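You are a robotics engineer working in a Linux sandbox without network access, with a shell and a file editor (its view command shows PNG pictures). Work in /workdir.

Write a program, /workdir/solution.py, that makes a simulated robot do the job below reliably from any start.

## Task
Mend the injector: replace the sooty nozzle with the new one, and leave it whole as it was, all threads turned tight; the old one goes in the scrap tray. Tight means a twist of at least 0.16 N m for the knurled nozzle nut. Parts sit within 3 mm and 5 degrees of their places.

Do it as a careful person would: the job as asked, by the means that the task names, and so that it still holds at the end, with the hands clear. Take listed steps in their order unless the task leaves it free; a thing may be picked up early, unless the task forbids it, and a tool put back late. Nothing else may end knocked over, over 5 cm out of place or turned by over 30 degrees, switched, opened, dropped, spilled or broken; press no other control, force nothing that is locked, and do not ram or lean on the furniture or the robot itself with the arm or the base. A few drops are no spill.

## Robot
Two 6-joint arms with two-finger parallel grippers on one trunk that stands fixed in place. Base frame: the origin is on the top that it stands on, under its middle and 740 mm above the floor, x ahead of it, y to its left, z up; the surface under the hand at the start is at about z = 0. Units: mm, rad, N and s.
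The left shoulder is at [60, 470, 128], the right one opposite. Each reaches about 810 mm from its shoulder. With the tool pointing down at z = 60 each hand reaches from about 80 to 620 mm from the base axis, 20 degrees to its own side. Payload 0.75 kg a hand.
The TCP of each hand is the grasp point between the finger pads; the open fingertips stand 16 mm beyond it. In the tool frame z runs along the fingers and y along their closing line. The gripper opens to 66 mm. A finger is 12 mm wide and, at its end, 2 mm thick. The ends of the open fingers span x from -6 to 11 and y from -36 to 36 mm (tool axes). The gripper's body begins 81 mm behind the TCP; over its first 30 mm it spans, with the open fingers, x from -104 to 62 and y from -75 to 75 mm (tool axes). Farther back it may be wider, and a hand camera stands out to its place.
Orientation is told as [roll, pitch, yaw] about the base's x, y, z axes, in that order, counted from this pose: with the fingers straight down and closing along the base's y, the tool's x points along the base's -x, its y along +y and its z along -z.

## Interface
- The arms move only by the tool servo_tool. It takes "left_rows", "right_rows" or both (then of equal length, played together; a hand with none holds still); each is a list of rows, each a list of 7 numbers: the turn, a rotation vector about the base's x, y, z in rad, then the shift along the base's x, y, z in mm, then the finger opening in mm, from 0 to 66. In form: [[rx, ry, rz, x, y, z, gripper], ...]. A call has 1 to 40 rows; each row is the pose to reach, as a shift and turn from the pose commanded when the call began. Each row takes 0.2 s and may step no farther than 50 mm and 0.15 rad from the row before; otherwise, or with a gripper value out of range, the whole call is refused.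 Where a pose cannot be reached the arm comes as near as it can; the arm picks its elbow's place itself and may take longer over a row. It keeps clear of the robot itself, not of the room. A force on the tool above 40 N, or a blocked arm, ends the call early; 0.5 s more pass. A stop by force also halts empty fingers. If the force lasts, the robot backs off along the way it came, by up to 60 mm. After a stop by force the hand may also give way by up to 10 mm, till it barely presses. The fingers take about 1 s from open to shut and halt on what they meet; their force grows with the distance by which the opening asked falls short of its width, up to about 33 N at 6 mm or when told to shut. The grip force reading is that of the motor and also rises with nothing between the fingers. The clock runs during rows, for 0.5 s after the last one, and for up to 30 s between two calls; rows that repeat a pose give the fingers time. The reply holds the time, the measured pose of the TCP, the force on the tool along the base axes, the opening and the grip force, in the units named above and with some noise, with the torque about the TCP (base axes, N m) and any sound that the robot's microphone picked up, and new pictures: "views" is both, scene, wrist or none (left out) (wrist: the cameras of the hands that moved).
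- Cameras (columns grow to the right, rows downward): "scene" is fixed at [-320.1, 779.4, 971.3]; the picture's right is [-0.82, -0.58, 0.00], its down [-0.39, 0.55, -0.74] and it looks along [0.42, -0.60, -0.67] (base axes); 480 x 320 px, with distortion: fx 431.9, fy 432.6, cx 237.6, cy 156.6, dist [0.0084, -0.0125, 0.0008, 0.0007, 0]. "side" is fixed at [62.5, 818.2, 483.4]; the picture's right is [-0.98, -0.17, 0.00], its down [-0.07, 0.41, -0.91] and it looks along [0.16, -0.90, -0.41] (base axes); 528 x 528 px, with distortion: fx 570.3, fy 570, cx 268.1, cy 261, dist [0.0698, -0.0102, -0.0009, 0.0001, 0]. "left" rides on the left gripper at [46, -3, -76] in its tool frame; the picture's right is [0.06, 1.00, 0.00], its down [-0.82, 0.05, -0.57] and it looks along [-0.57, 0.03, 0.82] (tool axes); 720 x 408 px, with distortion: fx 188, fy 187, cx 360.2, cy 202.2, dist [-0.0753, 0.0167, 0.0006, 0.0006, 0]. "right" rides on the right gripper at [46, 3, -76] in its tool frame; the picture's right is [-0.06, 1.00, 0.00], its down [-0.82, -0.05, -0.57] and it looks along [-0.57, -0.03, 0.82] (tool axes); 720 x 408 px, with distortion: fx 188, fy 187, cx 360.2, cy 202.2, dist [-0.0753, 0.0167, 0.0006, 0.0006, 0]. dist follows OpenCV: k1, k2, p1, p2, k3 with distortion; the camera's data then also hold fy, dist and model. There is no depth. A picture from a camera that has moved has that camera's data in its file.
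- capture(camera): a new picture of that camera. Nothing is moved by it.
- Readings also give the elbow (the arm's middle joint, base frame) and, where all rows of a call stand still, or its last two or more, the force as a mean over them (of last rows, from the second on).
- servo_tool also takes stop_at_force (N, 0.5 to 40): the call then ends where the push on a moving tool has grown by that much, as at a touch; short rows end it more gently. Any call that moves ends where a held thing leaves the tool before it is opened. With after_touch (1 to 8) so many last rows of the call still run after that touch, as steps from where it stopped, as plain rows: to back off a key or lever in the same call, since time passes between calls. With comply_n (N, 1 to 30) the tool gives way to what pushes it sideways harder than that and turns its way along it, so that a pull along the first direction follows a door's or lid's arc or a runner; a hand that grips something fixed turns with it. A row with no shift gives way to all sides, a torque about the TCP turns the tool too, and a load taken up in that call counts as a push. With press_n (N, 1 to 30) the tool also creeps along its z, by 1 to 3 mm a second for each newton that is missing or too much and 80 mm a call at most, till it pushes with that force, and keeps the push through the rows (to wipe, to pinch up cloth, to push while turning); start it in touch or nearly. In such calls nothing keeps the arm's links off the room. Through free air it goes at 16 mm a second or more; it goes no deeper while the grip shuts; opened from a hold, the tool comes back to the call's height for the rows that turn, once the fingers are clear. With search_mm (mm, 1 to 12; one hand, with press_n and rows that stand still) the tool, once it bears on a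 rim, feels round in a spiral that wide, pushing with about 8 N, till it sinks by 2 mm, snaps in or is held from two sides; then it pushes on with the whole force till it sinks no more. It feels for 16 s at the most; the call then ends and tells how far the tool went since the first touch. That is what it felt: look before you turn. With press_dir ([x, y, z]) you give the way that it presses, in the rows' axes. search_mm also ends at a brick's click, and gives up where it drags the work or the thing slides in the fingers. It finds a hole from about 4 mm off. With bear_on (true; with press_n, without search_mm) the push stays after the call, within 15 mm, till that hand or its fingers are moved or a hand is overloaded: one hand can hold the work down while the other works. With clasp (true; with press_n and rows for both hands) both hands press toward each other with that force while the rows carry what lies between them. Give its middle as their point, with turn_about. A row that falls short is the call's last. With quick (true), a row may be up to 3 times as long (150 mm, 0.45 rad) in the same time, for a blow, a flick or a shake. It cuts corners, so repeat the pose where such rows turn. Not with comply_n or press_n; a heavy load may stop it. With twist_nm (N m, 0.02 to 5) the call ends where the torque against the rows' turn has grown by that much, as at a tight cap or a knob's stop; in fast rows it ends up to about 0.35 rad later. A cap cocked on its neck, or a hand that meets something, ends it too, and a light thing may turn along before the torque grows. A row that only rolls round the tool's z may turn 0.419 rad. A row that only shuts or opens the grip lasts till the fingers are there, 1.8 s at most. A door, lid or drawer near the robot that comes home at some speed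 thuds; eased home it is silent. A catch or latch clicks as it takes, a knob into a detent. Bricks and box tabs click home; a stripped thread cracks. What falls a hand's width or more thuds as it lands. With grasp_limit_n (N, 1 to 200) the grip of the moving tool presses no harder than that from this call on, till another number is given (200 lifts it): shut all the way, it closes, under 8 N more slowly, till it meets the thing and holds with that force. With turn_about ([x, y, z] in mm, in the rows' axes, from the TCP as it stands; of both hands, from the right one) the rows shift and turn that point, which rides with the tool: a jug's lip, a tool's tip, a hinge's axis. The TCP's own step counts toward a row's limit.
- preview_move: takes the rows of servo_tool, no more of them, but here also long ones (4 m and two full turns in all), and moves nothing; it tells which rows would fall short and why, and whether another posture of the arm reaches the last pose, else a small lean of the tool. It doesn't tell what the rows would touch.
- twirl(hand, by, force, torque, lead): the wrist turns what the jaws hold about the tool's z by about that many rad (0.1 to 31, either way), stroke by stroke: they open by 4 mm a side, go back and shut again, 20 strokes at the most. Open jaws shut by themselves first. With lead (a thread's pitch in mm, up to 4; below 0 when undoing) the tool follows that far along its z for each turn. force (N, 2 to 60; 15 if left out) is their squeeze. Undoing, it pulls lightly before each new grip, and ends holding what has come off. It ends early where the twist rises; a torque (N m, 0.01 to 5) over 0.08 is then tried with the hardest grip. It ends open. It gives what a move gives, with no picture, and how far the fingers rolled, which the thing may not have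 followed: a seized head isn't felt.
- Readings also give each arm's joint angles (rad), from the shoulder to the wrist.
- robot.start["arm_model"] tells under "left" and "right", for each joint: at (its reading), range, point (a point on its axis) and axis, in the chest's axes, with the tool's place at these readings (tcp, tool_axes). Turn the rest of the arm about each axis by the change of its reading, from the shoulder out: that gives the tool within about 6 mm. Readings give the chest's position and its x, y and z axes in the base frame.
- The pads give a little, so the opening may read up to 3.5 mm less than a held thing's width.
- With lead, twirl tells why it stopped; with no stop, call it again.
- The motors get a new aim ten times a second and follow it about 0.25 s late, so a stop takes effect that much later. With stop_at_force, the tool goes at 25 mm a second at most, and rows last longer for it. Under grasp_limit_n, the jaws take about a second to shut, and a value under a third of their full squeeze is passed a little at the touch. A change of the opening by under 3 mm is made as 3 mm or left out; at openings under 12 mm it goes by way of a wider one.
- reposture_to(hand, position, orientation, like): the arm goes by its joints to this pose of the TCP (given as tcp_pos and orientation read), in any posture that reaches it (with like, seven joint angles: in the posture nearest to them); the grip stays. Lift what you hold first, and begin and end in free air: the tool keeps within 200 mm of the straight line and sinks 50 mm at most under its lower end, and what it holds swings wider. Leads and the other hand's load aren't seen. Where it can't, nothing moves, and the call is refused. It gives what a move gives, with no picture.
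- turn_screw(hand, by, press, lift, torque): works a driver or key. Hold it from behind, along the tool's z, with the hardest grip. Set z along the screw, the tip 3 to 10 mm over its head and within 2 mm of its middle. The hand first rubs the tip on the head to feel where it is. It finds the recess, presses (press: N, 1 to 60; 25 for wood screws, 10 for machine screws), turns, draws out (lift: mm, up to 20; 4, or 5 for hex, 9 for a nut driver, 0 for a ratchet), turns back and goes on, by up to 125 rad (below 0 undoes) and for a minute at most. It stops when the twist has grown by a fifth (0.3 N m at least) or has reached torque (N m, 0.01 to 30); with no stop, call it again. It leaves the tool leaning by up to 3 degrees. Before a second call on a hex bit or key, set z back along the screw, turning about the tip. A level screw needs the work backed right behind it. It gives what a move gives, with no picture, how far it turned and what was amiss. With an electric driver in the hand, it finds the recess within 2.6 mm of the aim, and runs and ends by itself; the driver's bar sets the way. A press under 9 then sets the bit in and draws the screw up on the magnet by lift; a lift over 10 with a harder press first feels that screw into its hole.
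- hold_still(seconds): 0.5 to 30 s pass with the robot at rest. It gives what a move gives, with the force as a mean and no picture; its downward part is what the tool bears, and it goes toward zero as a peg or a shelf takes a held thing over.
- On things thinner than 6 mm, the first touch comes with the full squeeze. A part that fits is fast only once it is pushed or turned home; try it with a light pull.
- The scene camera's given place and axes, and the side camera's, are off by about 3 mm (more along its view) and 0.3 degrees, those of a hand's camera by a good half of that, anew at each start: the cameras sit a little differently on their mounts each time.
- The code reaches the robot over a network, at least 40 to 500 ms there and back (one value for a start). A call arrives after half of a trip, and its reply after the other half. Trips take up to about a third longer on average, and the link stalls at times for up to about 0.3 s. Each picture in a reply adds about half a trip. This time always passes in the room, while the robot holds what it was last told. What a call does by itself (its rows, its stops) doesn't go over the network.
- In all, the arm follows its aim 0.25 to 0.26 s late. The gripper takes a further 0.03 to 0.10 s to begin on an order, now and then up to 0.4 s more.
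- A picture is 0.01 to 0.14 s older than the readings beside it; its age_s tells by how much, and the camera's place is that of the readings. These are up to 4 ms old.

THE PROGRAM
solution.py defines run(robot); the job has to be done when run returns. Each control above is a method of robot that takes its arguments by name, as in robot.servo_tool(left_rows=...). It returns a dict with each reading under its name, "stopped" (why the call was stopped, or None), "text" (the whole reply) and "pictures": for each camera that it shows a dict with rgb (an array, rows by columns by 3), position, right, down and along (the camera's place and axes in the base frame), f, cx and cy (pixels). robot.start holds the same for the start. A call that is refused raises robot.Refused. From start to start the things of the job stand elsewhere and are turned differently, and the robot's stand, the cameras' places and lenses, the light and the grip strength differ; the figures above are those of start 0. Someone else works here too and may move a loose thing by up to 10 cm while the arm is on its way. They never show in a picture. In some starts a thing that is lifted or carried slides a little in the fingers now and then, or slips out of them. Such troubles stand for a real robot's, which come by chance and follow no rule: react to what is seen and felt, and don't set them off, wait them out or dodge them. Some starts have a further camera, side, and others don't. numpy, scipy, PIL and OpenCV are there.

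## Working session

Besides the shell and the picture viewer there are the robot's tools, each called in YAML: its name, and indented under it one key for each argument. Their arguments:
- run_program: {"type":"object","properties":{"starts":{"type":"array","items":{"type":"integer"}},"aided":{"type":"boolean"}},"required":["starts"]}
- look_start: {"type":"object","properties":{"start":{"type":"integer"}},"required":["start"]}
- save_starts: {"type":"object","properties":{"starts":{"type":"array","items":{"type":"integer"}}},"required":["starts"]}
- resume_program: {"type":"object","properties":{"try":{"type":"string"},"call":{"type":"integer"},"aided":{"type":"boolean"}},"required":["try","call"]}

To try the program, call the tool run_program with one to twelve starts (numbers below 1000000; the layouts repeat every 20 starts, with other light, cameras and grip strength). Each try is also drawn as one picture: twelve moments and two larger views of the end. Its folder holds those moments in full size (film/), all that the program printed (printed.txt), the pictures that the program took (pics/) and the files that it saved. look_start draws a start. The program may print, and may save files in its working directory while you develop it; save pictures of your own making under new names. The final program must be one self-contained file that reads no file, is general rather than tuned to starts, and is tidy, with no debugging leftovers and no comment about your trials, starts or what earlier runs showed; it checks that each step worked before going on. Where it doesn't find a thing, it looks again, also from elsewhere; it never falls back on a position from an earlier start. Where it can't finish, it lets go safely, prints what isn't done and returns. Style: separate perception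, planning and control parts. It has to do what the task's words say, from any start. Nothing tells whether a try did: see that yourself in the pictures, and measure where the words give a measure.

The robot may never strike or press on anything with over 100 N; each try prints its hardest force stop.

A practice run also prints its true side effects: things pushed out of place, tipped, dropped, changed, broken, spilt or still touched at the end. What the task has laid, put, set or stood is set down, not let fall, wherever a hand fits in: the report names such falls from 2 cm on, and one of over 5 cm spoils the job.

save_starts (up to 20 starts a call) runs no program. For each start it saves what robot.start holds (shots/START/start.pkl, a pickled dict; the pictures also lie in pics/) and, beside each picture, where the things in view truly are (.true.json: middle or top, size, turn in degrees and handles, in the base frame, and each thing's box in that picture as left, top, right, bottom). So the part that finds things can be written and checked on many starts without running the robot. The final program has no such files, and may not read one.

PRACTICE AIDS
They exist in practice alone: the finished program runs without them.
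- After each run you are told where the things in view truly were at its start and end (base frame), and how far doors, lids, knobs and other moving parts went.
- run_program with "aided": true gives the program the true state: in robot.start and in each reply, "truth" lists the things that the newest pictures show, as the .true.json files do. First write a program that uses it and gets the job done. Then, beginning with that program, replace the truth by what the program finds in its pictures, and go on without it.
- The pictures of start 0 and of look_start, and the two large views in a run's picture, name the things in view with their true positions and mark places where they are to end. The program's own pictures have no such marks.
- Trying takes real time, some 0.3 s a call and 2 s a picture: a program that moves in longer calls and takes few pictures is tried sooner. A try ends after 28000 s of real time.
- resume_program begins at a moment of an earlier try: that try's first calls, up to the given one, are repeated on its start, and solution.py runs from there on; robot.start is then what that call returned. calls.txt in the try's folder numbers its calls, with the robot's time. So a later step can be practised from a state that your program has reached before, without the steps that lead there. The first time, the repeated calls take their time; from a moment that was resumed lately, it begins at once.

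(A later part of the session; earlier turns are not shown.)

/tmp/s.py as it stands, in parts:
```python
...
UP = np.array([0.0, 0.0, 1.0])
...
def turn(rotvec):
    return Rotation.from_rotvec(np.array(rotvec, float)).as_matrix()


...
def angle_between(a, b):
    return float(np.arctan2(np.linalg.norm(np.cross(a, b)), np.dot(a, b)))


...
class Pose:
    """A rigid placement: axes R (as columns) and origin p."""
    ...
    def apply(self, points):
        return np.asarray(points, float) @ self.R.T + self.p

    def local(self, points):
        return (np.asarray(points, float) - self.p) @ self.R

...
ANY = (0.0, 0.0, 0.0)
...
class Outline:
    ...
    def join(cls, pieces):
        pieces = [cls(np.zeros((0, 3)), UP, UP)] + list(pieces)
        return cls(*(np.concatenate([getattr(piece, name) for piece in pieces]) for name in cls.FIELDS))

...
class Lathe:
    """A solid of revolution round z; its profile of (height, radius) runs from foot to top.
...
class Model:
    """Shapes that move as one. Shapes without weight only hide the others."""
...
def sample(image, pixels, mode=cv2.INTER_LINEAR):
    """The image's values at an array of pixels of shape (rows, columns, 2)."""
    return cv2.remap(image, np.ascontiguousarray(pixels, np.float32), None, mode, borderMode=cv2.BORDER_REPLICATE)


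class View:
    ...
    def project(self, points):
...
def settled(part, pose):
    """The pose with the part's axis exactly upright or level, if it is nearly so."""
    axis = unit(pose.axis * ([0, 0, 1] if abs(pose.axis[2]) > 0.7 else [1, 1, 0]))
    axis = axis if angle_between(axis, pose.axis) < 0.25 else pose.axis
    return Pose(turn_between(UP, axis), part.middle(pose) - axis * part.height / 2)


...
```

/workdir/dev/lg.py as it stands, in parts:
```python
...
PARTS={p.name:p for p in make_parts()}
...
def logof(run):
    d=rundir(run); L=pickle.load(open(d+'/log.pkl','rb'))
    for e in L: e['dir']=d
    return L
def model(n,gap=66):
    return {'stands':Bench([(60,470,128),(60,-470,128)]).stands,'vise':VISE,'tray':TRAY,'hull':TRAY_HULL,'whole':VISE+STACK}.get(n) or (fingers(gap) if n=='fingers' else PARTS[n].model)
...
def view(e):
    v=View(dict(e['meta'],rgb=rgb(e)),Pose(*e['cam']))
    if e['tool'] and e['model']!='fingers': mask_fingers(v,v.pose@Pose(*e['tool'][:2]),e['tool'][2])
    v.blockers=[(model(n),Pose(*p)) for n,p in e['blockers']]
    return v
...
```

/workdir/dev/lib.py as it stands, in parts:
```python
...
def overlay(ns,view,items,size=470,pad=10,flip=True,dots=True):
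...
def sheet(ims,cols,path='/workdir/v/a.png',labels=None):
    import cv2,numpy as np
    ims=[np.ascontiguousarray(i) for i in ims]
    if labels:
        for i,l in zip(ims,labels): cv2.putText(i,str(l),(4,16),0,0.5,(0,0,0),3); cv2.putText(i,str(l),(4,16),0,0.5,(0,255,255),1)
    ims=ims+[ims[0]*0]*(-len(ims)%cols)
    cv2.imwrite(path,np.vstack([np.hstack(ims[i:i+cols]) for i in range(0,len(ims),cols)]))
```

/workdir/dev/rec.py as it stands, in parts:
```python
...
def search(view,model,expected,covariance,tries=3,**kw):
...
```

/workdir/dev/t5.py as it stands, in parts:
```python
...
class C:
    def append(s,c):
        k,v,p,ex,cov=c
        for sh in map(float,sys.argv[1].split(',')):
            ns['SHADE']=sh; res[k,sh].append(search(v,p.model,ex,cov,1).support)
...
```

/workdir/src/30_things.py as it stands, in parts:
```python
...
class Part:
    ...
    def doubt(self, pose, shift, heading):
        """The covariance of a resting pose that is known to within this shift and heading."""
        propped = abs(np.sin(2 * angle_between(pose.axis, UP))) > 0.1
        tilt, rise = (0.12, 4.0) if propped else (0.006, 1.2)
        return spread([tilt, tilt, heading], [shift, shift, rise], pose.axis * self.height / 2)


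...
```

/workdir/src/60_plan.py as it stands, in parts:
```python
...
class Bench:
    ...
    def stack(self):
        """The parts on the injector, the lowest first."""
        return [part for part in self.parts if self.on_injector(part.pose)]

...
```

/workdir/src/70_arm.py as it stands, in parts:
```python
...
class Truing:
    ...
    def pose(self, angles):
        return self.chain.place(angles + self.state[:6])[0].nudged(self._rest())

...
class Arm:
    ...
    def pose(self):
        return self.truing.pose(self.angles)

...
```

```bash
cd /workdir; grep -h -E "identify|DROP" runs/02[458]_*/trace.txt | cut -c1-190 | grep -v "sup 0.[012]" | head -70; cd dev; python3 - <<'E'
from lg import *
L=logof('028_start66')
print([e['truth'] for e in L if e['truth']][-1])
E
```

```text
   44 c16     #278 identify new nozzle sup 0.56 n 141 d [-0.   0.1 -0.4] [ 0.1  0.2 -0. ] foot [ 139.2 -189.    -0.8] err [-1.7  1.8 -0.8] tilt 0.2/0
  206 c121      DROP nut [140.8 -93.  181. ]
  243 c136    #629 identify nut sup 0.57 n 143 d [-0.2  1.6  0.4] [-0.   0.1 -2.7] foot [131.3 -69.4  14.9] err [ 2.3  1.2 -0.1] tilt 90.1/90
  289 c166     DROP sooty nozzle [201.5 -11.1 121.1]
  319 c180    #911 identify sooty nozzle sup 0.90 n 101 d [ 0.  -0.  -0.2] [-0. -0.  0.] foot [215.4 161.9   8.9] err [ 2.9 -0.6 -1.1] tilt 90.0/90
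  407 c229     DROP new nozzle [ 174.2 -125.8  110.2]
  440 c243    #1207 identify new nozzle sup 0.68 n 131 d [-0.1  0.3 -0.8] [ 0.  0. -0.] foot [ 164.7 -172.5    8.1] err [-1.3  0.8 -1.9] tilt 90.0/90
  795 c481    #1608 identify nut sup 0.46 n 142 d [-0.   0.1  0.2] [0.1 0.  0. ] foot [163.5 179.4  18.4] err [ -72.3  207.8 -112.6] tilt 67.9/180
  838 c499    #1893 identify new nozzle sup 0.59 n 105 d [-0.1  0.  -0. ] [-0.  -0.  -0.1] foot [109.9  69.5   9.7] err [-139.6  133.2 -111.3] tilt 90.0/0
  957 c533    #2179 identify new nozzle sup 0.61 n 122 d [ 0.1  0.  -0.1] [0. 0. 0.] foot [ 237.3 -155.5    9.4] err [25.  -4.  -4.6] tilt 90.0/80
 1014 c553    #2456 identify new nozzle sup 0.51 n 119 d [ 0.   0.1 -0.3] [-0. -0.  0.] foot [ 212.5 -146.     8.9] err [-2.1  0.4 -5.1] tilt 90.0/80
 1120 c601    #2755 identify new nozzle sup 0.54 n 131 d [-0.  -0.1  0.1] [-0. -0.  0.] foot [ 214.2 -142.1    9.9] err [-3.3 -1.1 -4.1] tilt 90.0/80
 1211 c633    #3032 identify new nozzle sup 0.63 n 127 d [ 0.9  1.9 -0. ] [ 0.   0.  -2.8] foot [ 241.9 -146.9    9.6] err [ 21.7 -11.8  -4.4] tilt 90.0/80
 1268 c653    #3309 identify new nozzle sup 0.62 n 127 d [ 0.  -0.1  0.2] [-0. -0. -0.] foot [ 242.  -147.1    9.9] err [ 21.7 -12.2  -4.1] tilt 90.0/80
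   45 c15     #219 identify new nozzle sup 0.42 n 131 d [-0.  -0.   0.2] [0. 0. 0.] foot [ 463.5 -196.7   10. ] err [321.5 -67.3 -16.9] tilt 90.0/0
   61 c20     #231 identify new nozzle sup 0.75 n 149 d [-0.   0.1 -0. ] [0.1 0.  0. ] foot [ 137.3 -106.3    0.2] err [ 0.3 -3.4  0.2] tilt 0.1/0
  240 c131      DROP nut [ 238.1 -161.4  183.8]
  274 c146    #522 identify nut sup 0.77 n 103 d [ 0.   0.  -0.2] [0. 0. 0.] foot [ 227.9 -170.7   13.9] err [ 4.3  0.6 -0.1] tilt 90.0/90
  325 c172    #761 identify sooty nozzle sup 0.34 n 66 d [-0.1  0.2  0. ] [ 0.   0.  -0.1] foot [205.1 140.7  13.5] err [-34.  328.3  -5.5] tilt 90.0/90
  338 c176    #773 identify sooty nozzle sup 0.33 n 114 d [-0.3  0.2 -0.3] [-0.   0.   0.3] foot [ 492.  -302.1    9.1] err [ 283.9 -120.9   -9.9] tilt 90.0/90
  357 c181    #785 identify sooty nozzle sup 0.50 n 95 d [-0.3  3.4  0.5] [-0.  -0.   0.5] foot [424.1  19.5  10.2] err [190.8 208.9  -8.8] tilt 90.0/90
  374 c185    #813 identify sooty nozzle sup 0.51 n 62 d [-0.4  1.2  0.5] [3.1 1.4 0.5] foot [210.1 119.4   9.8] err [-13.8 258.    1.8] tilt 66.1/90
  409 c198    #1074 identify sooty nozzle sup 0.35 n 79 d [ 0.1 -0.4  0.1] [0. 0. 0.] foot [204.9 137.6  13.5] err [-15.8 274.5  -5.5] tilt 90.0/90
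  422 c201    #1102 identify sooty nozzle sup 0.62 n 67 d [-0.3  0.2  0.6] [0.9 0.1 0.1] foot [131.4  50.4   4.3] err [-109.2  229.2    3.1] tilt 48.8/90
  434 c204    #1114 identify sooty nozzle sup 0.37 n 114 d [ 0.  -0.1  0.4] [-0. -0.  0.] foot [ 459.7 -203.2   10.2] err [237.5 -66.6  -8.8] tilt 90.0/90
  446 c207    #1142 identify sooty nozzle sup 0.30 n 76 d [ 0.4 -0.5 -0.7] [-1.8 -1.   0.1] foot [204.3 137.9  10.2] err [-34.2 323.4   1.7] tilt 67.0/90
  486 c222    #1395 identify sooty nozzle sup 0.60 n 48 d [ 0.  -0.  -0.1] [-0. -0. -0.] foot [208.9 120.4  13.2] err [-11.8 257.3  -5.8] tilt 90.0/90
  491 c224    #1423 identify sooty nozzle sup 0.61 n 64 d [ 0.1  0.4 -1. ] [0.2 0.4 0.2] foot [ 99.3 145.7   6.4] err [-125.9  285.2    0.6] tilt 60.8/90
  547 c244    #1681 identify sooty nozzle sup 0.60 n 52 d [-0.1  0.   0. ] [0. 0. 0.] foot [117.2  92.9   9.5] err [-101.6  230.4   -9.5] tilt 90.0/90
  556 c248    #1709 identify sooty nozzle sup 0.41 n 72 d [-1.2  1.5  1.5] [-4.6 -7.6 -2.6] foot [ 225.4 -199.5   31.6] err [ -6.1 -14.   -1.7] tilt 122.1/90
   44 c15     #281 identify new nozzle sup 0.64 n 141 d [-0.  -0.  -0.1] [-0.  0.  0.] foot [ 344.  -105.3   -0.1] err [-0.3  0.4 -0.1] tilt 0.1/0
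   75 c36      DROP sleeve [326.1 -25.8 166.2]
  127 c60     #515 identify sleeve sup 0.52 n 58 d [-0.1 -0.   0.2] [0.  0.  0.1] foot [506.8 131.9  11.1] err [ 31.2 326.6   1.1] tilt 90.0/90
  144 c65     #527 identify sleeve sup 0.68 n 59 d [-0.1 -0.2 -1. ] [-0.1  0.1 -0.2] foot [ 480.  -198.7    8.3] err [-1.5 -1.  -1.7] tilt 89.8/90
  299 c157      DROP nut [266.1  -6.9 168.1]
  337 c172    #765 identify nut sup 0.65 n 145 d [ 0.  -0.  -0.5] [-0.1 -0.2 -0. ] foot [343.  175.3  13.1] err [ 0.5 -2.1 -1.8] tilt 89.8/90
  379 c192    #962 identify sooty nozzle sup 0.86 n 116 d [ 0.   0.  -0.1] [ 0. -0.  0.] foot [110.   30.5   9.1] err [ 0.1  0.9 -0.9] tilt 90.0/90
  426 c219     DROP sooty nozzle [ 93.9 143.2  73.5]
  453 c233    #1173 identify sooty nozzle sup 0.85 n 110 d [ 0.1  0.1 -0.3] [-0.  0.  0.] foot [104.8 114.2   8.5] err [ 0.5  0.7 -1.5] tilt 90.0/90
  562 c291     DROP new nozzle [249.8 -15.1 120. ]
  600 c306    #1424 identify new nozzle sup 0.77 n 124 d [ 5.9  4.1 -0.1] [0.  0.  8.7] foot [458.5 104.4   8.4] err [-0.4 -0.4 -1.6] tilt 90.0/90
   46 c16     #270 identify new nozzle sup 0.56 n 141 d [ 0.   0.  -0.1] [-0.  -0.1 -0. ] foot [168.7 -57.3  -0.2] err [-0.8 -1.7 -0.2] tilt 0.1/0
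  217 c114      DROP nut [ 280.3 -173.4  192.4]
  254 c129    #571 identify nut sup 0.49 n 138 d [-0.2 -0.3  0.8] [0.  0.  0.2] foot [ 262.8 -147.7   17.3] err [ 2.7 -0.2 -1.7] tilt 90.0/106
  290 c154     DROP sooty nozzle [280.8  91.7  69.8]
  321 c168    #845 identify sooty nozzle sup 0.82 n 110 d [ 0.   0.  -0.3] [-0.  0.  0.] foot [290.3  34.3   8.7] err [-1.3 -0.6 -1.3] tilt 90.0/90
  426 c229     DROP new nozzle [275.4 -92.6 126.9]
  464 c246    #1141 identify new nozzle sup 0.69 n 125 d [ 1.   0.1 -0.2] [0.  0.  0.9] foot [296.5 106.4  17.3] err [ 20.  198.2 -51.7] tilt 90.0/0
  646 c332    #1426 identify new nozzle sup 0.82 n 129 d [ 0.1 -0.2 -0.6] [ 0. -0.  0.] foot [371.   96.5   7.8] err [126.3 204.3 -61.2] tilt 90.0/0
  830 c436    #1702 identify new nozzle sup 0.83 n 133 d [-0.1  0.  -0.7] [ 0. -0.  0.] foot [458.1 127.9   7.3] err [206.1 182.6 -61.7] tilt 90.0/0
  847 c439    #1714 identify new nozzle sup 0.39 n 131 d [ 0.1 -0.9 -0.2] [ 0.  -0.  -0.2] foot [ 465.6 -117.6    8.9] err [213.7 -62.9 -60.1] tilt 90.0/0
  875 c447    #1738 identify new nozzle sup 0.36 n 125 d [ 0.7 -0.   0.1] [-0.   0.   0.8] foot [387.3 419.2   9.8] err [136.4 527.9 -59.2] tilt 90.0/0
  920 c461    #2001 identify new nozzle sup 0.50 n 137 d [-0.2 -0.1 -0.1] [0.  0.  0.2] foot [461.1 128.5   9. ] err [210.1 183.1 -60. ] tilt 90.0/0
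  934 c464    #2029 identify new nozzle sup 0.44 n 84 d [ 0.1 -0.4 -0.6] [ 0.8  0.9 -0.2] foot [289.4  42.7  33.3] err [ 14.9 132.6 -47.1] tilt 115.0/0
 1011 c483    #2288 identify new nozzle sup 0.52 n 133 d [ 0.1 -0.1 -0.7] [ 0.   0.  -0.2] foot [461.1 128.1   8.1] err [210.1 182.8 -60.9] tilt 90.0/0
 1019 c485    #2316 identify new nozzle sup 0.55 n 88 d [-0.5 -0.8 -0.3] [-0.  -0.  -1.5] foot [331.9 165.3  12.9] err [ 54.  252.3 -56.1] tilt 90.0/0
 1115 c507    #2575 identify new nozzle sup 0.57 n 127 d [0.  0.  0.2] [-0. -0. -0.] foot [460.5 127.7  10. ] err [209.6 182.4 -58.9] tilt 90.0/0
 1252 c565    #2879 identify new nozzle sup 0.79 n 129 d [ 0.   0.1 -0.7] [-0.  0. -0.] foot [181.6 -68.3   7.6] err [-89.1  -5.6 -61.4] tilt 90.0/0
 1263 c569    #2891 identify new nozzle sup 0.44 n 131 d [ 0.  -0.1 -0.3] [ 0. -0. -0.] foot [ 465.8 -114.5    8.9] err [213.9 -59.8 -60.1] tilt 90.0/0
 1338 c591    #3151 identify new nozzle sup 0.80 n 129 d [ 0.   0.2 -0.7] [-0.  0.  0.] foot [181.4 -68.2   7.6] err [-89.2  -5.6 -61.4] tilt 90.0/0
 1367 c599    #3175 identify new nozzle sup 0.36 n 131 d [-0.1  0.   0. ] [ 0.  -0.   0.1] foot [482.7 -95.3   9.5] err [231.  -40.6 -59.5] tilt 90.0/0
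 1420 c618    #3450 identify new nozzle sup 0.78 n 129 d [ 0.   0.2 -0.6] [-0.  0.  0.] foot [181.3 -68.3   7.7] err [-89.3  -5.6 -61.3] tilt 90.0/0
 1428 c622    #3478 identify new nozzle sup 0.36 n 103 d [-1.6  0.3  1.3] [ 0.1 -1.   0.1] foot [264.   51.    6.5] err [-10.5 134.5 -48.6] tilt 59.0/0
 1453 c630    #3502 identify new nozzle sup 0.33 n 126 d [ 0.2 -0.   0.1] [-0.   0.   0.3] foot [379.8 421.    9.8] err [133.4 529.1 -59.2] tilt 90.0/0
 1485 c642    #3772 identify new nozzle sup 0.39 n 114 d [-0.2  0.1  0.4] [0.4 1.  0. ] foot [278.1 183.   13.8] err [ 48.9 255.  -43.3] tilt 64.0/0
 1501 c646    #3784 identify new nozzle sup 0.40 n 129 d [ 0.1 -2.  -0.3] [ 0.  -0.  -0.2] foot [ 465.4 -114.2    9. ] err [213.7 -59.6 -60. ] tilt 90.0/0
 1510 c650    #3812 identify new nozzle sup 0.50 n 50 d [ 0.   0.3 -1.4] [ 0.4 -0.1 -0.1] foot [ 262.4 -175.    32.3] err [  0.8 -72.3 -50.3] tilt 120.2/0
 1589 c672    #4082 identify new nozzle sup 0.79 n 129 d [ 0.   0.1 -0.6] [-0.  0.  0.] foot [181.5 -68.2   7.8] err [-89.2  -5.6 -61.2] tilt 90.0/0
 1594 c674    #4110 identify new nozzle sup 0.40 n 100 d [ 0.4  0.3 -1.5] [0.5 5.4 1. ] foot [278.8  37.2  30.1] err [  3.8 127.7 -48.7] tilt 111.4/0
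 1604 c678    #4122 identify new nozzle sup 0.67 n 73 d [ 0. -0. -0.] [-0. -0.  0.] foot [ 265.2 -198.1    9.5] err [  5.3 -90.9 -59.5] tilt 90.0/0
[{'name': 'nozzle spacer', 'centre': [161.0, 5.0, 10.0], 'size': [19.0, 19.0, 23.0], 'yaw': -162.0, 'tilt': 139, 'foot_top_z': [-8.0, 27.0]}, {'name': 'new nozzle', 'centre': [225.0, -1.0, 111.0], 'size': [19.0, 19.0, 54.0], 'yaw': -155.0, 'tilt': 0, 'foot_top_z': [84.0, 138.0]}, {'name': 'copper sealing sleeve', 'centre': [225.0, 0.0, 127.0], 'size': [21.0, 21.0, 12.0], 'yaw': 38.0, 'tilt': 0, 'foot_top_z': [121.0, 133.0]}, {'name': 'knurled nozzle nut', 'centre': [225.0, 0.0, 97.0], 'size': [29.0, 29.0, 48.0], 'yaw': 0.0, 'tilt': 0, 'foot_top_z': [73.0, 121.0]}, {'name': 'sooty nozzle', 'centre': [112.0, 204.0, 14.0], 'size': [19.0, 19.0, 54.0], 'yaw': 67.0, 'tilt': 90, 'foot_top_z': [1.0, 26.0]}, {'name': 'scrap', 'top': [110.0, 201.0, 4.0], 'size': [124.0, 94.0], 'yaw': -110.0}, {'name': 'scrap tray', 'centre': [110.0, 201.0, 13.0], 'size': [130.0, 100.0, 25.0], 'yaw': -110.0, 'tilt': 0, 'foot_top_z': [0.0, 25.0]}, {'name': 'drive gear', 'centre': [320.0, 564.0, 29.0], 'size': [35.0, 35.0, 42.0], 'yaw': -90.0, 'tilt': 0, 'foot_top_z': [8.0, 50.0]}, {'name': 'pump vane', 'centre': [240.0, 543.0, 16.0], 'size': [12.0, 5.0, 19.0], 'yaw': -90.0, 'tilt': 0, 'foot_top_z': [6.0, 25.0]}, {'name': 'pump vane', 'centre': [240.0, 581.0, 16.0], 'size': [12.0, 5.0, 19.0], 'yaw': -90.0, 'tilt': 0, 'foot_top_z': [6.0, 25.0]}, {'name': 'brass thumb nut', 'centre': [170.0, 570.0, 8.0], 'size': [26.0, 26.0, 15.0], 'yaw': -90.0, 'tilt': 0, 'foot_top_z': [0.0, 15.0]}, {'name': 'vane rack', 'centre': [240.0, 600.0, 6.0], 'size': [144.0, 32.0, 12.0], 'yaw': -90.0, 'tilt': 0, 'foot_top_z': [0.0, 12.0]}, {'name': 'shaft rack', 'centre': [320.0,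 600.0, 13.0], 'size': [132.0, 52.0, 26.0], 'yaw': -90.0, 'tilt': 0, 'foot_top_z': [0.0, 26.0]}, {'name': 'pump rotor', 'centre': [320.0, 636.0, 26.0], 'size': [42.0, 42.0, 39.0], 'yaw': -90.0, 'tilt': 0, 'foot_top_z': [6.0, 45.0]}, {'name': 'leaflet', 'centre': [602.0, -75.0, 133.0], 'size': [420.0, 193.0, 265.0], 'yaw': -88.0, 'tilt': 0, 'foot_top_z': [0.0, 265.0]}]
```

```bash
cd /workdir; cat dev/tr.sh; dev/tr.sh 028_start65 205 320 | cut -c1-230 | head -60
```

```text
#!/bin/bash
# tr.sh RUN from to
sed 's/  */ /g' runs/$1/trace.txt | awk -v a=${2:-0} -v b=${3:-99999} '$1>=a && $1<=b' | grep -v "${4:-true_on\|< settle\|< roll\|< travel\|< grasp}" | cut -c1-${5:-150}
 205 c108 > carry nut cost 2 right open 53 lean -0 goal [ 235. -223.9 0. ] [0. 0. 1.]
 205 c108 > pick right nut 
 214 c111 #255 spot nut sup 0.65 n 115 d [0.6 0.2 0.4] [-0.1 0.1 -0. ] foot [235.5 -98.7 79.4] err [0.6 0.2 0.4] tilt 0.1/0
 218 c113 #257 spot nut sup 0.75 n 104 d [-0. -0. -0.2] [ 0. -0.1 0. ] foot [235.6 -98.7 79.2] err [0.6 0.2 0.2] tilt 0.1/0
 220 c115 < slide 2 calls -1.56 p [235.1 -98.7 110.6] q6 -0.08 miss [ 0.4 -0. 1.6] [-0.1 0.1 0.2] F [1.7, 2.8, 5.1] gap 53.2
 220 c116 #259 spot nut sup 0.75 n 108 d [ 0. -0. -0.3] [-0.1 0.1 0. ] foot [235.5 -98.7 78.9] err [ 0.6 0.2 -0.1] tilt 0.1/0
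 223 c117 > lift right
 235 c128 < slide 11 calls 0.90 p [ 234.6 -100.1 187.9] q6 -0.08 miss [0.8 1. 0.9] [ 0.6 -0.3 -0.1] F [0.4, -0.6, -9.6] gap 27.8
 235 c129 #261 true_hold nut sup 0.82 n 82 d [0.1 0.1 0.3] [-0.1 0.1 -0. ] foot [234.7 -99.7 156.4] err [ 0.8 0.4 -1.6] tilt 0.5/0
 235 c129 > place right [ 235. -223.9 0. ]
 235 c129 > bring right [ 235. -223.9 0. ] 34.00
 240 c131 DROP nut [ 238.1 -161.4 183.8]
 242 c132 !! travel Mishap('the nut is not in the fingers')
 243 c133 > recover nut
 243 c133 > find nut 
 243 c133 > overview right 
 254 c143 > hover nut [ 236.8 -189.9 0. ]
 274 c146 #522 identify nut sup 0.77 n 103 d [ 0. 0. -0.2] [0. 0. 0.] foot [ 227.9 -170.7 13.9] err [ 4.3 0.6 -0.1] tilt 90.0/90
 274 c146 < find 13 calls None (array([ 227.9, -170.7, 13.9]), array([ 0.4, -0.9, -0. ]), [224.0, -194.0, 14.0])
 274 c146 > check_injector
 274 c146 > hover sooty nozzle [235. -98.9 94. ]
 281 c149 #525 spot sooty nozzle sup 0.30 n 58 d [-1.2 -0.9 0.1] [ 0. 0. -0.] foot [233.7 -99.8 94.1] err [ 5.8 63.1 102.1] tilt 0.1/90
 281 c149 !! check_injector Mishap('the sooty nozzle is not in its place')
 281 c149 > recover sooty nozzle
 281 c149 > hover sooty nozzle [235. -98.9 94. ]
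 282 c151 #528 recover sooty nozzle sup 0.32 n 58 d [-2. -1.2 0.4] [-0. 0.1 -0. ] foot [ 232.9 -100.1 94.4] err [ 5.1 62.8 102.4] tilt 0.1/90
 282 c151 > find sooty nozzle 
 282 c151 > overview right 
 294 c161 > hover sooty nozzle [192.3 162.7 4. ]
 308 c162 > overview left 
```

```bash
cd /workdir/dev; python3 lg.py 028_start65 f259,f261,f522,f525 2; cat /workdir/runs/028_start65/calls.txt | sed -n 115,134p | cut -c1-200; python3 - <<'E'
from lg import *
L=logof('028_start65')
for i in (259,261,522,525):
    print(i,[(t['name'],t['centre'],t['tilt']) for t in L[i]['truth'] if 'nozzle' in t['name']])
E
```

```text
115 220.4 s servo_tool
116 220.7 s capture
117 222.6 s servo_tool
118 223.8 s servo_tool
119 224.9 s servo_tool
120 226.0 s servo_tool
121 227.2 s servo_tool
122 228.3 s servo_tool
123 229.4 s servo_tool
124 230.5 s servo_tool
125 231.6 s servo_tool
126 232.8 s servo_tool
127 234.1 s servo_tool
128 235.2 s servo_tool
129 235.5 s capture
130 237.8 s servo_tool
131 239.7 s servo_tool
132 241.8 s servo_tool
133 243.4 s servo_tool
134 246.6 s servo_tool
259 [('new nozzle', [127.0, -104.0, 27.0], 0), ('knurled nozzle nut', [225.0, -100.0, 103.0], 0), ('sooty nozzle', [225.0, -100.0, 121.0], 0)]
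261 [('nozzle spacer', [225.0, -100.0, 90.0], 0), ('new nozzle', [127.0, -104.0, 27.0], 0), ('knurled nozzle nut', [224.0, -101.0, 182.0], 0), ('sooty nozzle', [225.0, -101.0, 121.0], 0)]
522 [('nozzle spacer', [225.0, -100.0, 90.0], 0), ('new nozzle', [127.0, -104.0, 27.0], 0), ('knurled nozzle nut', [224.0, -194.0, 14.0], 90), ('sooty nozzle', [218.0, -164.0, 19.0], 90)]
525 [('nozzle spacer', [225.0, -100.0, 90.0], 0), ('new nozzle', [127.0, -104.0, 27.0], 0), ('knurled nozzle nut', [224.0, -194.0, 14.0], 90), ('sooty nozzle', [218.0, -164.0, 19.0], 90)]
```

View /workdir/v/a.png

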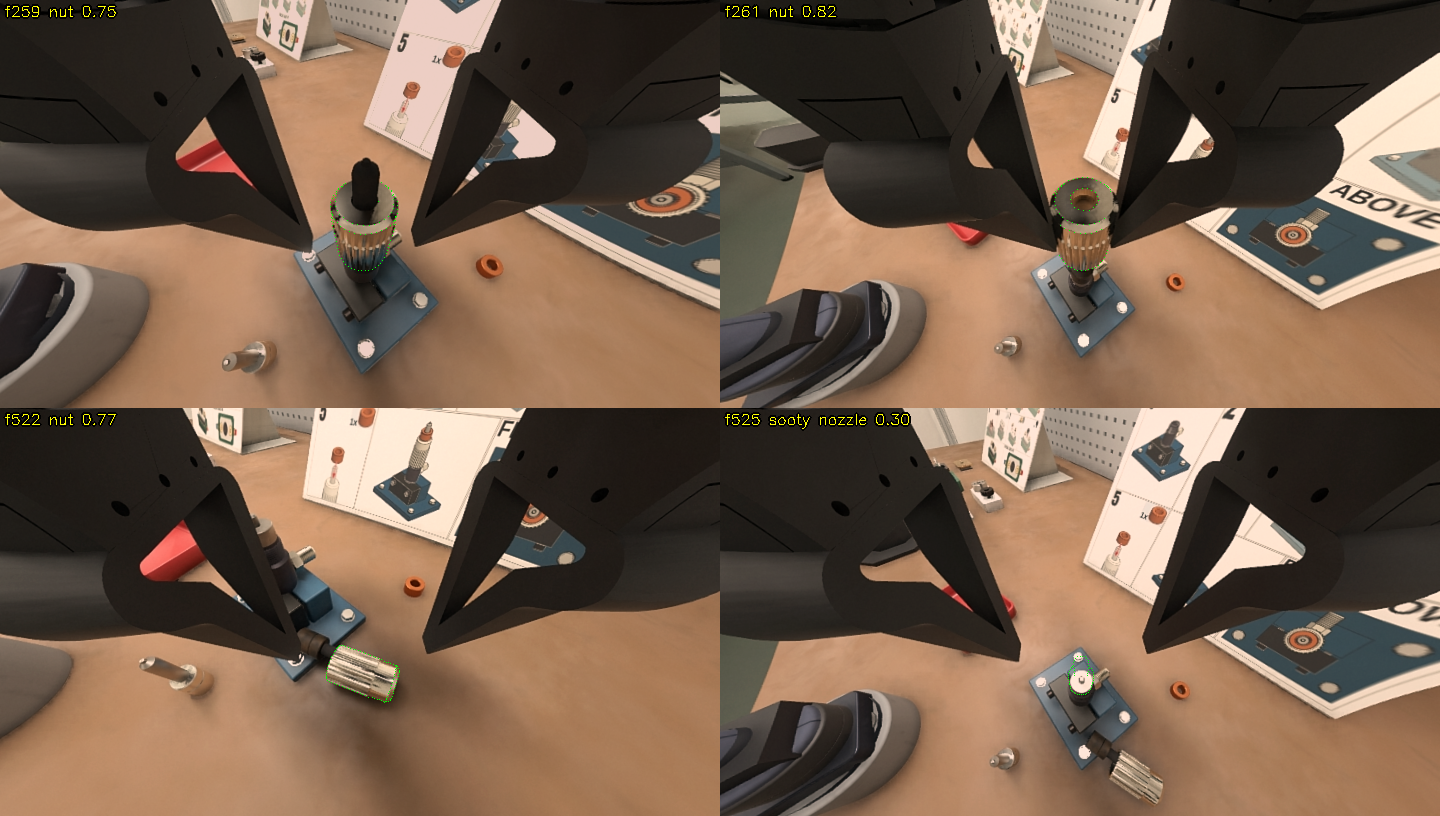

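```bash
cd /workdir; grep -l "not in the fingers" runs/*/printed.txt; for r in $(grep -l "not in the fingers" runs/02[0-7]*/printed.txt | cut -d/ -f2); do echo == $r; grep -c DROP runs/$r/printed.txt; head -5 runs/$r/printed.txt | cut -c1-160; done; ls runs | tr '\n' ' '
```

```text
runs/023_start60/printed.txt
runs/023_start61/printed.txt
runs/023_start62/printed.txt
runs/023_start63/printed.txt
runs/028_start64/printed.txt
runs/028_start65/printed.txt
runs/028_start66/printed.txt
runs/028_start67/printed.txt
== 023_start60
4
DROP sleeve [343.   46.7 170.2]
While trying to take the sleeve off: the sleeve is not in the fingers.
DROP nut [343.5  93.1 175.1]
While trying to take the nut off: the nut is not in the fingers.
DROP sooty nozzle [250.5 108.2 115.3]
== 023_start61
3
DROP nut [375.1  48.9 149.5]
While trying to take the nut off: the nut is not in the fingers.
DROP sooty nozzle [283.1 116.8 107.8]
While trying to put the sooty nozzle in the scrap tray: the sooty nozzle is not in the fingers.
DROP new nozzle [231.7   8.4 138.9]
== 023_start62
2
DROP sleeve [269.3  14.6 136.4]
While trying to take the sleeve off: the sleeve is not in the fingers.
DROP sooty nozzle [190.2  80.7  88.5]
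While trying to put the sooty nozzle in the scrap tray: the sooty nozzle is not in the fingers.
Stopped, as no hand can carry the sooty nozzle. Not done: put the sooty nozzle in the scrap tray; put the new nozzle on; put the nut on; turn the nut tight; put
== 023_start63
3
DROP nut [ 351.6 -155.9  188.7]
While trying to take the nut off: the nut is not in the fingers.
DROP sooty nozzle [206.5  65.7  84.5]
While trying to put the sooty nozzle in the scrap tray: the sooty nozzle is not in the fingers.
DROP new nozzle [236.6 -51.9 124.4]
002_start0 003_start0 004_start13 004_start15 004_start6 005_start0 005_start15 006_start0 007_start0 008_start0 009_start0 010_start0 011_start0 012_start0 013_start0 014_start0 015_start0 016_start22 016_start24 016_start25 016_start28 016_start29 016_start31 016_start32 016_start35 016_start36 016_start37 016_start38 016_start39 017_start0 018_start0 019_start0 019_start1 019_start2 019_start3 020_start0 020_start2 021_start44 021_start45 021_start46 021_start47 021_start48 021_start49 021_start50 021_start51 022_start48 023_start60 023_start61 023_start62 023_start63 024_start60 025_start60 026_start104 026_start107 026_start110 027_start120 027_start121 027_start122 027_start123 027_start125 027_start126 027_start128 027_start129 028_start64 028_start65 028_start66 028_start67 
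```

```bash
cd /workdir; for r in runs/0{09,1[0-9],20,21,22}_*; do n=$(grep -v "^time" $r/printed.txt | grep -i -c "finger\|left\|slip\|lost\|not "); [ $n -gt 0 ] && { echo == $r; grep -i "finger\|slip\|lost\|not " $r/printed.txt | head -3 | cut -c1-200; }; done; grep -l "left the\|leaves the\|slip" runs/*/calls.txt runs/*/trace.txt 2>/dev/null
```

```text
== runs/009_start0
== runs/011_start0
['stopped', 'text', 'time_s', 'left_tcp_pos', 'left_orientation', 'left_force', 'left_torque', 'left_finger_gap', 'left_gripper_force', 'left_joint angles', 'left_elbow', 'right_tcp_pos', 'right_orien
    raise Trouble(f"the {self.hand} hand cannot reach {np.round(target.p)}")
<run_path>.Trouble: the left hand cannot reach [330. -35. 185.]
== runs/013_start0
== runs/014_start0
== runs/015_start0
== runs/016_start22
== runs/016_start24
== runs/016_start25
== runs/016_start28
== runs/016_start29
    raise Trouble(f"the {self.hand} hand cannot reach {np.round(target.p)}")
<run_path>.Trouble: the right hand cannot reach [275.   0. 270.]
== runs/016_start31
== runs/016_start32
== runs/016_start35
    raise Trouble(f"the {self.hand} hand cannot reach {np.round(target.p)}")
<run_path>.Trouble: the right hand cannot reach [275.   0. 270.]
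== runs/016_start36
== runs/016_start37
== runs/016_start38
== runs/016_start39
== runs/017_start0
49 find_vise Trouble('the injector was not found')
Stopped: the injector was not found. Not done: find the things; take the sleeve off; take the nut off; put the sooty nozzle in the scrap tray; put the new nozzle on; put the nut on; turn the nut tight
== runs/018_start0
478 roll Slipped('the nut left the fingers')
Stopped: the nut left the fingers. Not done: turn the nut tight; put the sleeve on; take the hands away.
== runs/019_start0
188 travel Slipped('the nut left the fingers')
208 pick Slipped('the nut is not in its place')
231 pick Slipped('the nut is not in its place')
== runs/019_start2
Stopped: the right hand has no way to [208. 105. 114.]. Not done: put the sooty nozzle in the scrap tray; put the new nozzle on; put the nut on; turn the nut tight; put the sleeve on; take the hands a
== runs/019_start3
294 travel Slipped('the nut left the fingers')
Stopped: no hand can carry the nut. Not done: put the nut on; turn the nut tight; put the sleeve on; take the hands away.
== runs/021_start44
358 pick Lost('the nut is not in its place')
runs/018_start0/trace.txt
runs/019_start0/trace.txt
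runs/019_start3/trace.txt
```

```bash
cd /workdir/dev; cat lib.py; python3 - <<'E'
from lg import *
import os
for d in sorted(glob.glob('/workdir/runs/02[3458]_*/log.pkl')):
    r=d.split('/')[-2]; L=logof(r)
    out=[]
    for i,e in enumerate(L):
        if e['model']=='nut' and e['who'] in('identify','spot','true_hold','recover') and e['truth']:
            t=[x for x in e['truth'] if x['name']=='knurled nozzle nut']
            if t and t[0]['tilt']>30: out.append('%d%s:%.2f/%d'%(i,e['who'][0],e['support'],t[0]['tilt']))
    print(r,' '.join(out))
E
```

```text
import glob,pickle,sys
def load(*names,ns=None):
    ns={} if ns is None else ns
    for f in sorted(glob.glob('/workdir/src/*.py')):
        if not names or any(f.split('/')[-1].startswith(n) for n in names): exec(compile(open(f).read(),f,'exec'),ns)
    return ns
def overlay(ns,view,items,size=470,pad=10,flip=True,dots=True):
    import cv2,numpy as np
    us=[ns['Trace'](view,m,p).pixels for m,p in items]
    u=np.concatenate(us)
    if len(u)==0: return np.zeros((size,size,3),np.uint8)
    c=(u.min(0)+u.max(0))/2; h=(u.max(0)-u.min(0)).max()/2+pad; z=size/(2*h)
    M=np.array([[z,0,size/2-c[0]*z],[0,z,size/2-c[1]*z]])
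    im=cv2.warpAffine(np.clip(view.image[...,::-1]*255,0,255).astype(np.uint8),M,(size,size),flags=cv2.INTER_CUBIC)
    for k,u in enumerate(us if dots else []):
        for q in u*z+M[:,2]: cv2.circle(im,(int(round(q[0])),int(round(q[1]))),1,[(0,255,0),(255,0,255),(255,255,0)][k%3],-1)
    return np.ascontiguousarray(im[::-1,::-1]) if flip else im
def sheet(ims,cols,path='/workdir/v/a.png',labels=None):
    import cv2,numpy as np
    ims=[np.ascontiguousarray(i) for i in ims]
    if labels:
        for i,l in zip(ims,labels): cv2.putText(i,str(l),(4,16),0,0.5,(0,0,0),3); cv2.putText(i,str(l),(4,16),0,0.5,(0,255,255),1)
    ims=ims+[ims[0]*0]*(-len(ims)%cols)
    cv2.imwrite(path,np.vstack([np.hstack(ims[i:i+cols]) for i in range(0,len(ims),cols)]))
023_start60 778i:0.72/90 1826s:0.70/90 1828s:0.70/90 1830s:0.73/90 1832t:0.65/89 1834t:0.66/89 1836t:0.55/82 1838t:0.63/68 1840t:0.39/89 1842t:0.51/40
023_start61 466i:0.66/90
023_start62 
023_start63 
028_start64 629i:0.57/90 1246s:0.57/90 1248s:0.53/90 1250s:0.49/90 1252t:0.43/90 1254t:0.47/87 1256t:0.49/87 1258t:0.48/87 1260s:0.48/90 1262s:0.53/90 1264s:0.55/90 1266s:0.52/90 1268t:0.57/90 1270t:0.57/179 1272t:0.52/177 1274t:0.46/180 1276s:0.47/180 1278s:0.53/180 1280s:0.47/180 1282s:0.50/180 1284t:0.66/180 1286t:0.52/179 1288t:0.54/179 1290t:0.58/178 1292t:0.59/180 1294t:0.56/178 1297r:0.46/180 1298r:0.42/180 1579i:0.11/180 1608i:0.46/180
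028_start65 522i:0.77/90
028_start66 765i:0.65/90 1479s:0.65/90 1481s:0.73/90 1483s:0.76/90 1485t:0.75/90 1487t:0.68/89 1489t:0.84/90 1491t:0.85/90 1493s:0.67/90 1495s:0.71/90 1497s:0.73/90 1499s:0.61/90 1501t:0.73/90
028_start67 571i:0.49/106
```

```bash
cd /workdir/dev; python3 - <<'E'
from lg import *
ims=[];labels=[]
for r,ks in (('023_start60',(778,1826,1830)),('023_start61',(466,)),('028_start64',(629,1246,1250,1262,1266,1276,1280,1284)),('028_start65',(522,)),('028_start66',(765,1479,1483,1495)),('028_start67',(571,))):
    L=logof(r)
    for k in ks:
        e=L[k]; v=view(e); ims.append(overlay(ns,v,[(PARTS['nut'].model,Pose(*e['fit']))],250,dots=False)); labels.append('%s %d %.2f'%(r[-2:],k,e['support']))
sheet(ims,6,labels=labels)
E
```

```text
(no output)
```

View /workdir/v/a.png

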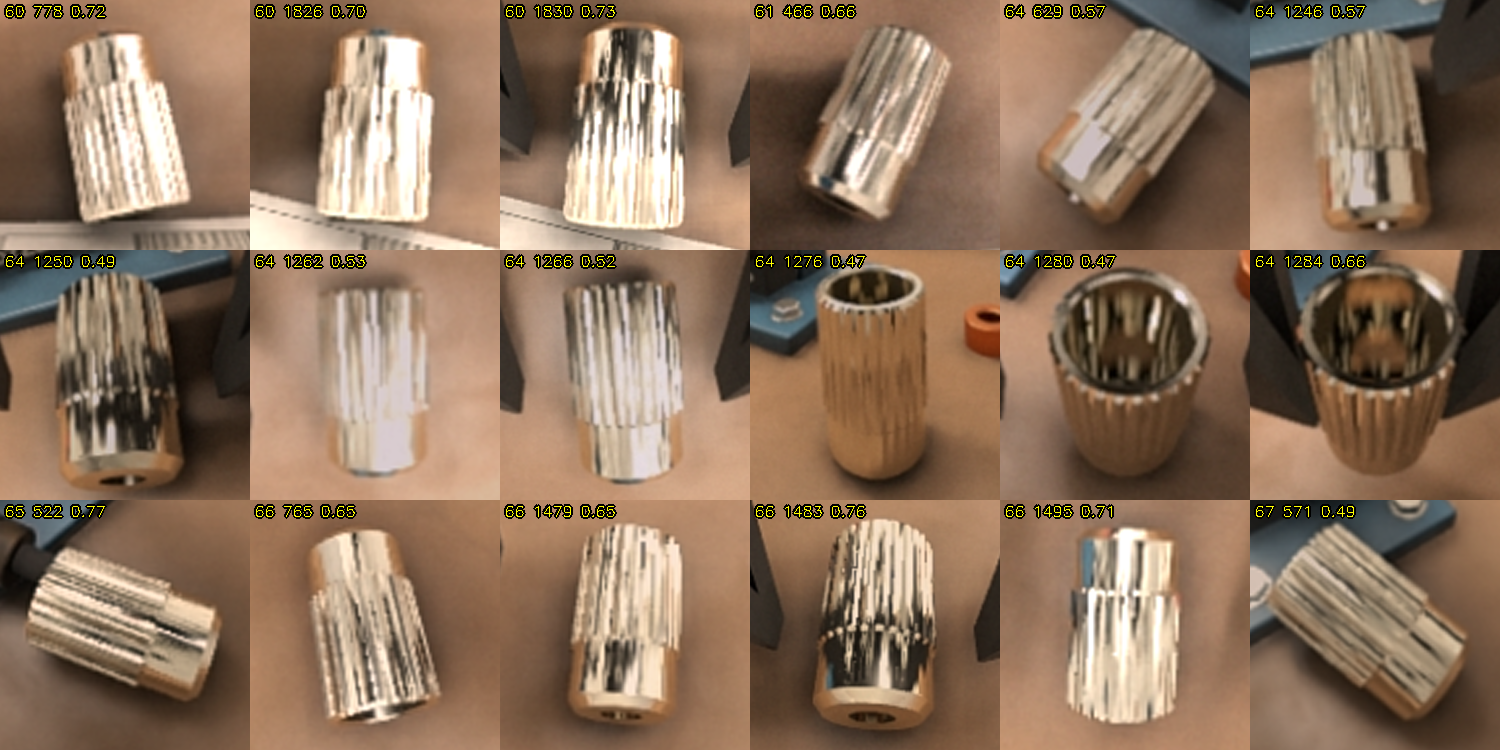

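```bash
cd /workdir/dev; cat > t12.py <<'E'
# nut flip test
from lg import *
nut=PARTS['nut']
prof=nut.model.shapes[0].profile
M={'old':nut.model,'step':Model(Lathe(prof,ANY,1.0,2.0,creases=(0,3,5,6,7)))}
def flip(P): 
    R=P.R@turn([np.pi,0,0]); return Pose(R,P.apply(UP*48))
def tex(v,P,z0,z1):
    eye=P.local(v.pose.p); b=np.arctan2(eye[1],eye[0])
    a=b+np.linspace(-1.1,1.1,60); z=np.linspace(z0,z1,6)
    pts=np.stack([14*np.cos(a)[None]+0*z[:,None],14*np.sin(a)[None]+0*z[:,None],z[:,None]+0*a],-1)
    im=sample(v.image,v.project(P.apply(pts))).mean(-1)
    s=np.log(im+0.1); d=np.abs(np.diff(s,2,axis=1)) 
    return np.median(d), d.mean()
cases=[('023_start60',(778,1826,1828,1830),0),('023_start61',(466,),0),('028_start64',(629,1246,1248,1250,1260,1262,1264,1266,1276,1278,1280,1282),1),('028_start65',(522,),0),('028_start66',(765,1479,1481,1483,1493,1495,1497,1499),0),('028_start67',(571,),1)]
for r in ('027_start120','027_start121','027_start122','027_start123'):
    L=logof(r); cases.append((r,[i for i,e in enumerate(L) if e['model']=='nut' and e['who'] in('spot','identify') and e['fit'][1][2]<10][:4],0))
for r,ks,wrong in cases:
    L=logof(r)
    for k in ks:
        e=L[k]; v=view(e); P=settled(nut,Pose(*e['fit']))
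        if wrong: P=flip(P)
        s=''
        for n,m in M.items():
            f=[search(v,m,Q,nut.doubt(Q,3,0.09)) for Q in (P,flip(P))]
            s+=' %s %.2f/%.2f (%+.2f) merit %+.0f'%(n,f[0].support,f[1].support,f[0].support-f[1].support,f[0].merit-f[1].merit)
        Q=f[0].pose; W=f[1].pose
        print(r[-3:],k,'%4.0f'%np.degrees(angle_between(P.axis,UP)),s,'tex',np.array([tex(v,Q,3,12),tex(v,Q,36,44)]).T.ravel()*10, np.array([tex(v,W,3,12),tex(v,W,36,44)]).T.ravel()*10)
E
python3 t12.py
```

```text
t60 778   90  old 0.72/0.55 (+0.17) merit +22 step 0.66/0.53 (+0.14) merit +18 tex [0.48 0.21 0.61 0.48] [0.19 0.43 0.45 0.61]
t60 1826   90  old 0.71/0.60 (+0.11) merit +13 step 0.63/0.54 (+0.10) merit +13 tex [0.34 0.16 0.54 0.51] [0.18 0.29 0.51 0.46]
t60 1828   90  old 0.70/0.63 (+0.07) merit +9 step 0.60/0.55 (+0.05) merit +6 tex [0.74 0.46 0.9  1.04] [0.49 0.56 1.19 0.79]
t60 1830   90  old 0.72/0.62 (+0.10) merit +12 step 0.68/0.56 (+0.12) merit +14 tex [0.75 0.62 0.95 1.24] [0.78 0.64 1.56 0.89]
t61 466   90  old 0.66/0.54 (+0.12) merit +16 step 0.58/0.52 (+0.07) merit +12 tex [0.43 0.29 0.54 0.54] [0.3  0.38 0.59 0.53]
t64 629   90  old 0.69/0.57 (+0.13) merit +16 step 0.62/0.53 (+0.10) merit +16 tex [0.18 0.13 0.24 0.32] [0.16 0.2  0.36 0.26]
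t64 1246   90  old 0.73/0.61 (+0.12) merit +17 step 0.66/0.58 (+0.08) merit +15 tex [0.23 0.27 0.37 0.55] [0.28 0.2  0.51 0.37]
t64 1248   90  old 0.70/0.53 (+0.17) merit +23 step 0.65/0.50 (+0.15) merit +26 tex [0.57 0.8  0.97 1.24] [0.77 0.75 1.22 0.98]
t64 1250   90  old 0.70/0.49 (+0.21) merit +28 step 0.62/0.48 (+0.14) merit +27 tex [0.83 0.86 1.2  1.31] [0.94 0.88 1.44 1.28]
t64 1260   90  old 0.61/0.49 (+0.12) merit +15 step 0.53/0.46 (+0.07) merit +12 tex [0.38 0.35 0.57 0.54] [0.4  0.33 0.56 0.56]
t64 1262   90  old 0.66/0.53 (+0.12) merit +35 step 0.59/0.49 (+0.09) merit +29 tex [0.26 0.06 0.46 0.15] [0.06 0.21 0.14 0.47]
t64 1264   90  old 0.63/0.57 (+0.06) merit +6 step 0.55/0.50 (+0.05) merit +3 tex [0.82 0.07 1.16 0.26] [0.06 0.69 0.2  1.16]
t64 1266   90  old 0.63/0.52 (+0.11) merit +12 step 0.56/0.49 (+0.07) merit +6 tex [1.02 0.22 1.36 0.43] [0.21 1.1  0.42 1.43]
t64 1276  180  old 0.66/0.49 (+0.17) merit +18 step 0.62/0.44 (+0.19) merit +16 tex [0.14 0.08 0.28 0.14] [0.08 0.13 0.15 0.25]
t64 1278  180  old 0.55/0.54 (+0.01) merit -14 step 0.55/0.50 (+0.05) merit -18 tex [0.21 0.06 0.31 0.08] [0.08 0.31 0.09 0.41]
t64 1280  180  old 0.63/0.47 (+0.16) merit +10 step 0.63/0.44 (+0.19) merit +5 tex [0.29 0.11 0.5  0.13] [0.09 0.46 0.11 0.71]
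t64 1282  180  old 0.59/0.50 (+0.08) merit +2 step 0.59/0.45 (+0.14) merit +1 tex [0.32 0.12 0.57 0.14] [0.1  0.32 0.12 0.58]
t65 522   90  old 0.77/0.59 (+0.18) merit +18 step 0.68/0.55 (+0.13) merit +17 tex [0.57 0.26 0.83 0.73] [0.29 0.59 0.73 0.85]
t66 765   90  old 0.66/0.59 (+0.06) merit +19 step 0.62/0.57 (+0.05) merit +14 tex [0.96 0.09 1.42 0.36] [0.09 0.95 0.34 1.35]
t66 1479   90  old 0.66/0.51 (+0.15) merit +22 step 0.60/0.47 (+0.13) merit +24 tex [0.38 0.51 0.84 1.01] [0.55 0.41 1.06 0.83]
t66 1481   90  old 0.73/0.56 (+0.17) merit +25 step 0.67/0.54 (+0.13) merit +28 tex [0.88 0.88 1.41 1.53] [1.19 0.77 1.94 1.29]
t66 1483   90  old 0.76/0.53 (+0.23) merit +34 step 0.71/0.52 (+0.18) merit +38 tex [0.76 1.   1.19 1.96] [1.5  0.71 2.41 1.  ]
t66 1493   90  old 0.67/0.57 (+0.10) merit +15 step 0.62/0.54 (+0.07) merit +16 tex [0.53 0.58 0.88 1.32] [0.62 0.5  1.36 0.94]
t66 1495   90  old 0.71/0.59 (+0.12) merit +13 step 0.60/0.58 (+0.02) merit +5 tex [0.28 0.43 0.45 0.75] [0.45 0.25 0.79 0.49]
t66 1497   90  old 0.73/0.60 (+0.13) merit +11 step 0.62/0.48 (+0.14) merit +17 tex [0.47 0.82 0.69 1.2 ] [0.78 0.45 1.18 0.7 ]
t66 1499   90  old 0.61/0.49 (+0.12) merit +11 step 0.54/0.45 (+0.09) merit +13 tex [0.44 1.11 0.7  1.66] [1.14 0.53 1.58 0.75]
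t67 571   90  old 0.52/0.49 (+0.02) merit +5 step 0.48/0.46 (+0.02) merit +2 tex [0.4  0.47 0.78 0.64] [0.44 0.44 0.65 0.8 ]
120 293    0  old 0.72/0.39 (+0.33) merit +54 step 0.71/0.39 (+0.32) merit +64 tex [0.11 0.23 0.15 0.52] [0.32 0.12 0.66 0.15]
120 335    0  old 0.74/0.45 (+0.29) merit +55 step 0.71/0.45 (+0.26) merit +64 tex [0.13 0.3  0.15 0.53] [0.38 0.11 0.69 0.14]
120 337    0  old 0.73/0.42 (+0.31) merit +53 step 0.70/0.42 (+0.27) merit +60 tex [0.13 0.22 0.17 0.45] [0.47 0.15 0.86 0.18]
120 339    0  old 0.74/0.43 (+0.31) merit +46 step 0.69/0.43 (+0.26) merit +52 tex [0.19 0.32 0.23 0.69] [0.39 0.19 1.04 0.23]
121 301    0  old 0.74/0.40 (+0.33) merit +56 step 0.70/0.40 (+0.30) merit +64 tex [0.09 0.32 0.12 0.39] [0.36 0.11 0.48 0.14]
121 343    0  old 0.78/0.45 (+0.33) merit +57 step 0.74/0.45 (+0.29) merit +65 tex [0.09 0.37 0.13 0.49] [0.45 0.11 0.63 0.15]
121 345    0  old 0.75/0.42 (+0.33) merit +54 step 0.70/0.42 (+0.28) merit +60 tex [0.12 0.29 0.17 0.46] [0.38 0.13 0.59 0.17]
121 347    0  old 0.76/0.41 (+0.35) merit +56 step 0.71/0.41 (+0.30) merit +61 tex [0.19 0.28 0.27 0.55] [0.31 0.17 0.55 0.23]
122 257    0  old 0.69/0.43 (+0.27) merit +49 step 0.67/0.43 (+0.24) merit +57 tex [0.11 0.24 0.13 0.31] [0.33 0.11 0.41 0.14]
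122 307    0  old 0.71/0.43 (+0.28) merit +50 step 0.67/0.43 (+0.24) merit +56 tex [0.11 0.24 0.14 0.31] [0.3  0.12 0.41 0.15]
122 309    0  old 0.73/0.40 (+0.33) merit +51 step 0.67/0.40 (+0.27) merit +55 tex [0.2  0.37 0.25 0.57] [0.55 0.22 0.78 0.26]
122 311    0  old 0.68/0.40 (+0.27) merit +42 step 0.64/0.40 (+0.24) merit +48 tex [0.18 0.51 0.22 0.81] [0.62 0.22 0.93 0.26]
123 293    0  old 0.71/0.39 (+0.33) merit +53 step 0.68/0.39 (+0.29) merit +62 tex [0.06 0.33 0.08 0.39] [0.37 0.06 0.46 0.08]
123 335    0  old 0.72/0.39 (+0.33) merit +54 step 0.69/0.39 (+0.29) merit +61 tex [0.07 0.3  0.09 0.42] [0.35 0.08 0.54 0.11]
123 337    0  old 0.70/0.32 (+0.38) merit +57 step 0.65/0.32 (+0.33) merit +62 tex [0.1  0.31 0.12 0.38] [0.4  0.1  0.53 0.12]
123 339    0  old 0.71/0.45 (+0.26) merit +46 step 0.67/0.45 (+0.22) merit +53 tex [0.1  0.4  0.14 0.51] [0.29 0.1  0.37 0.14]
```

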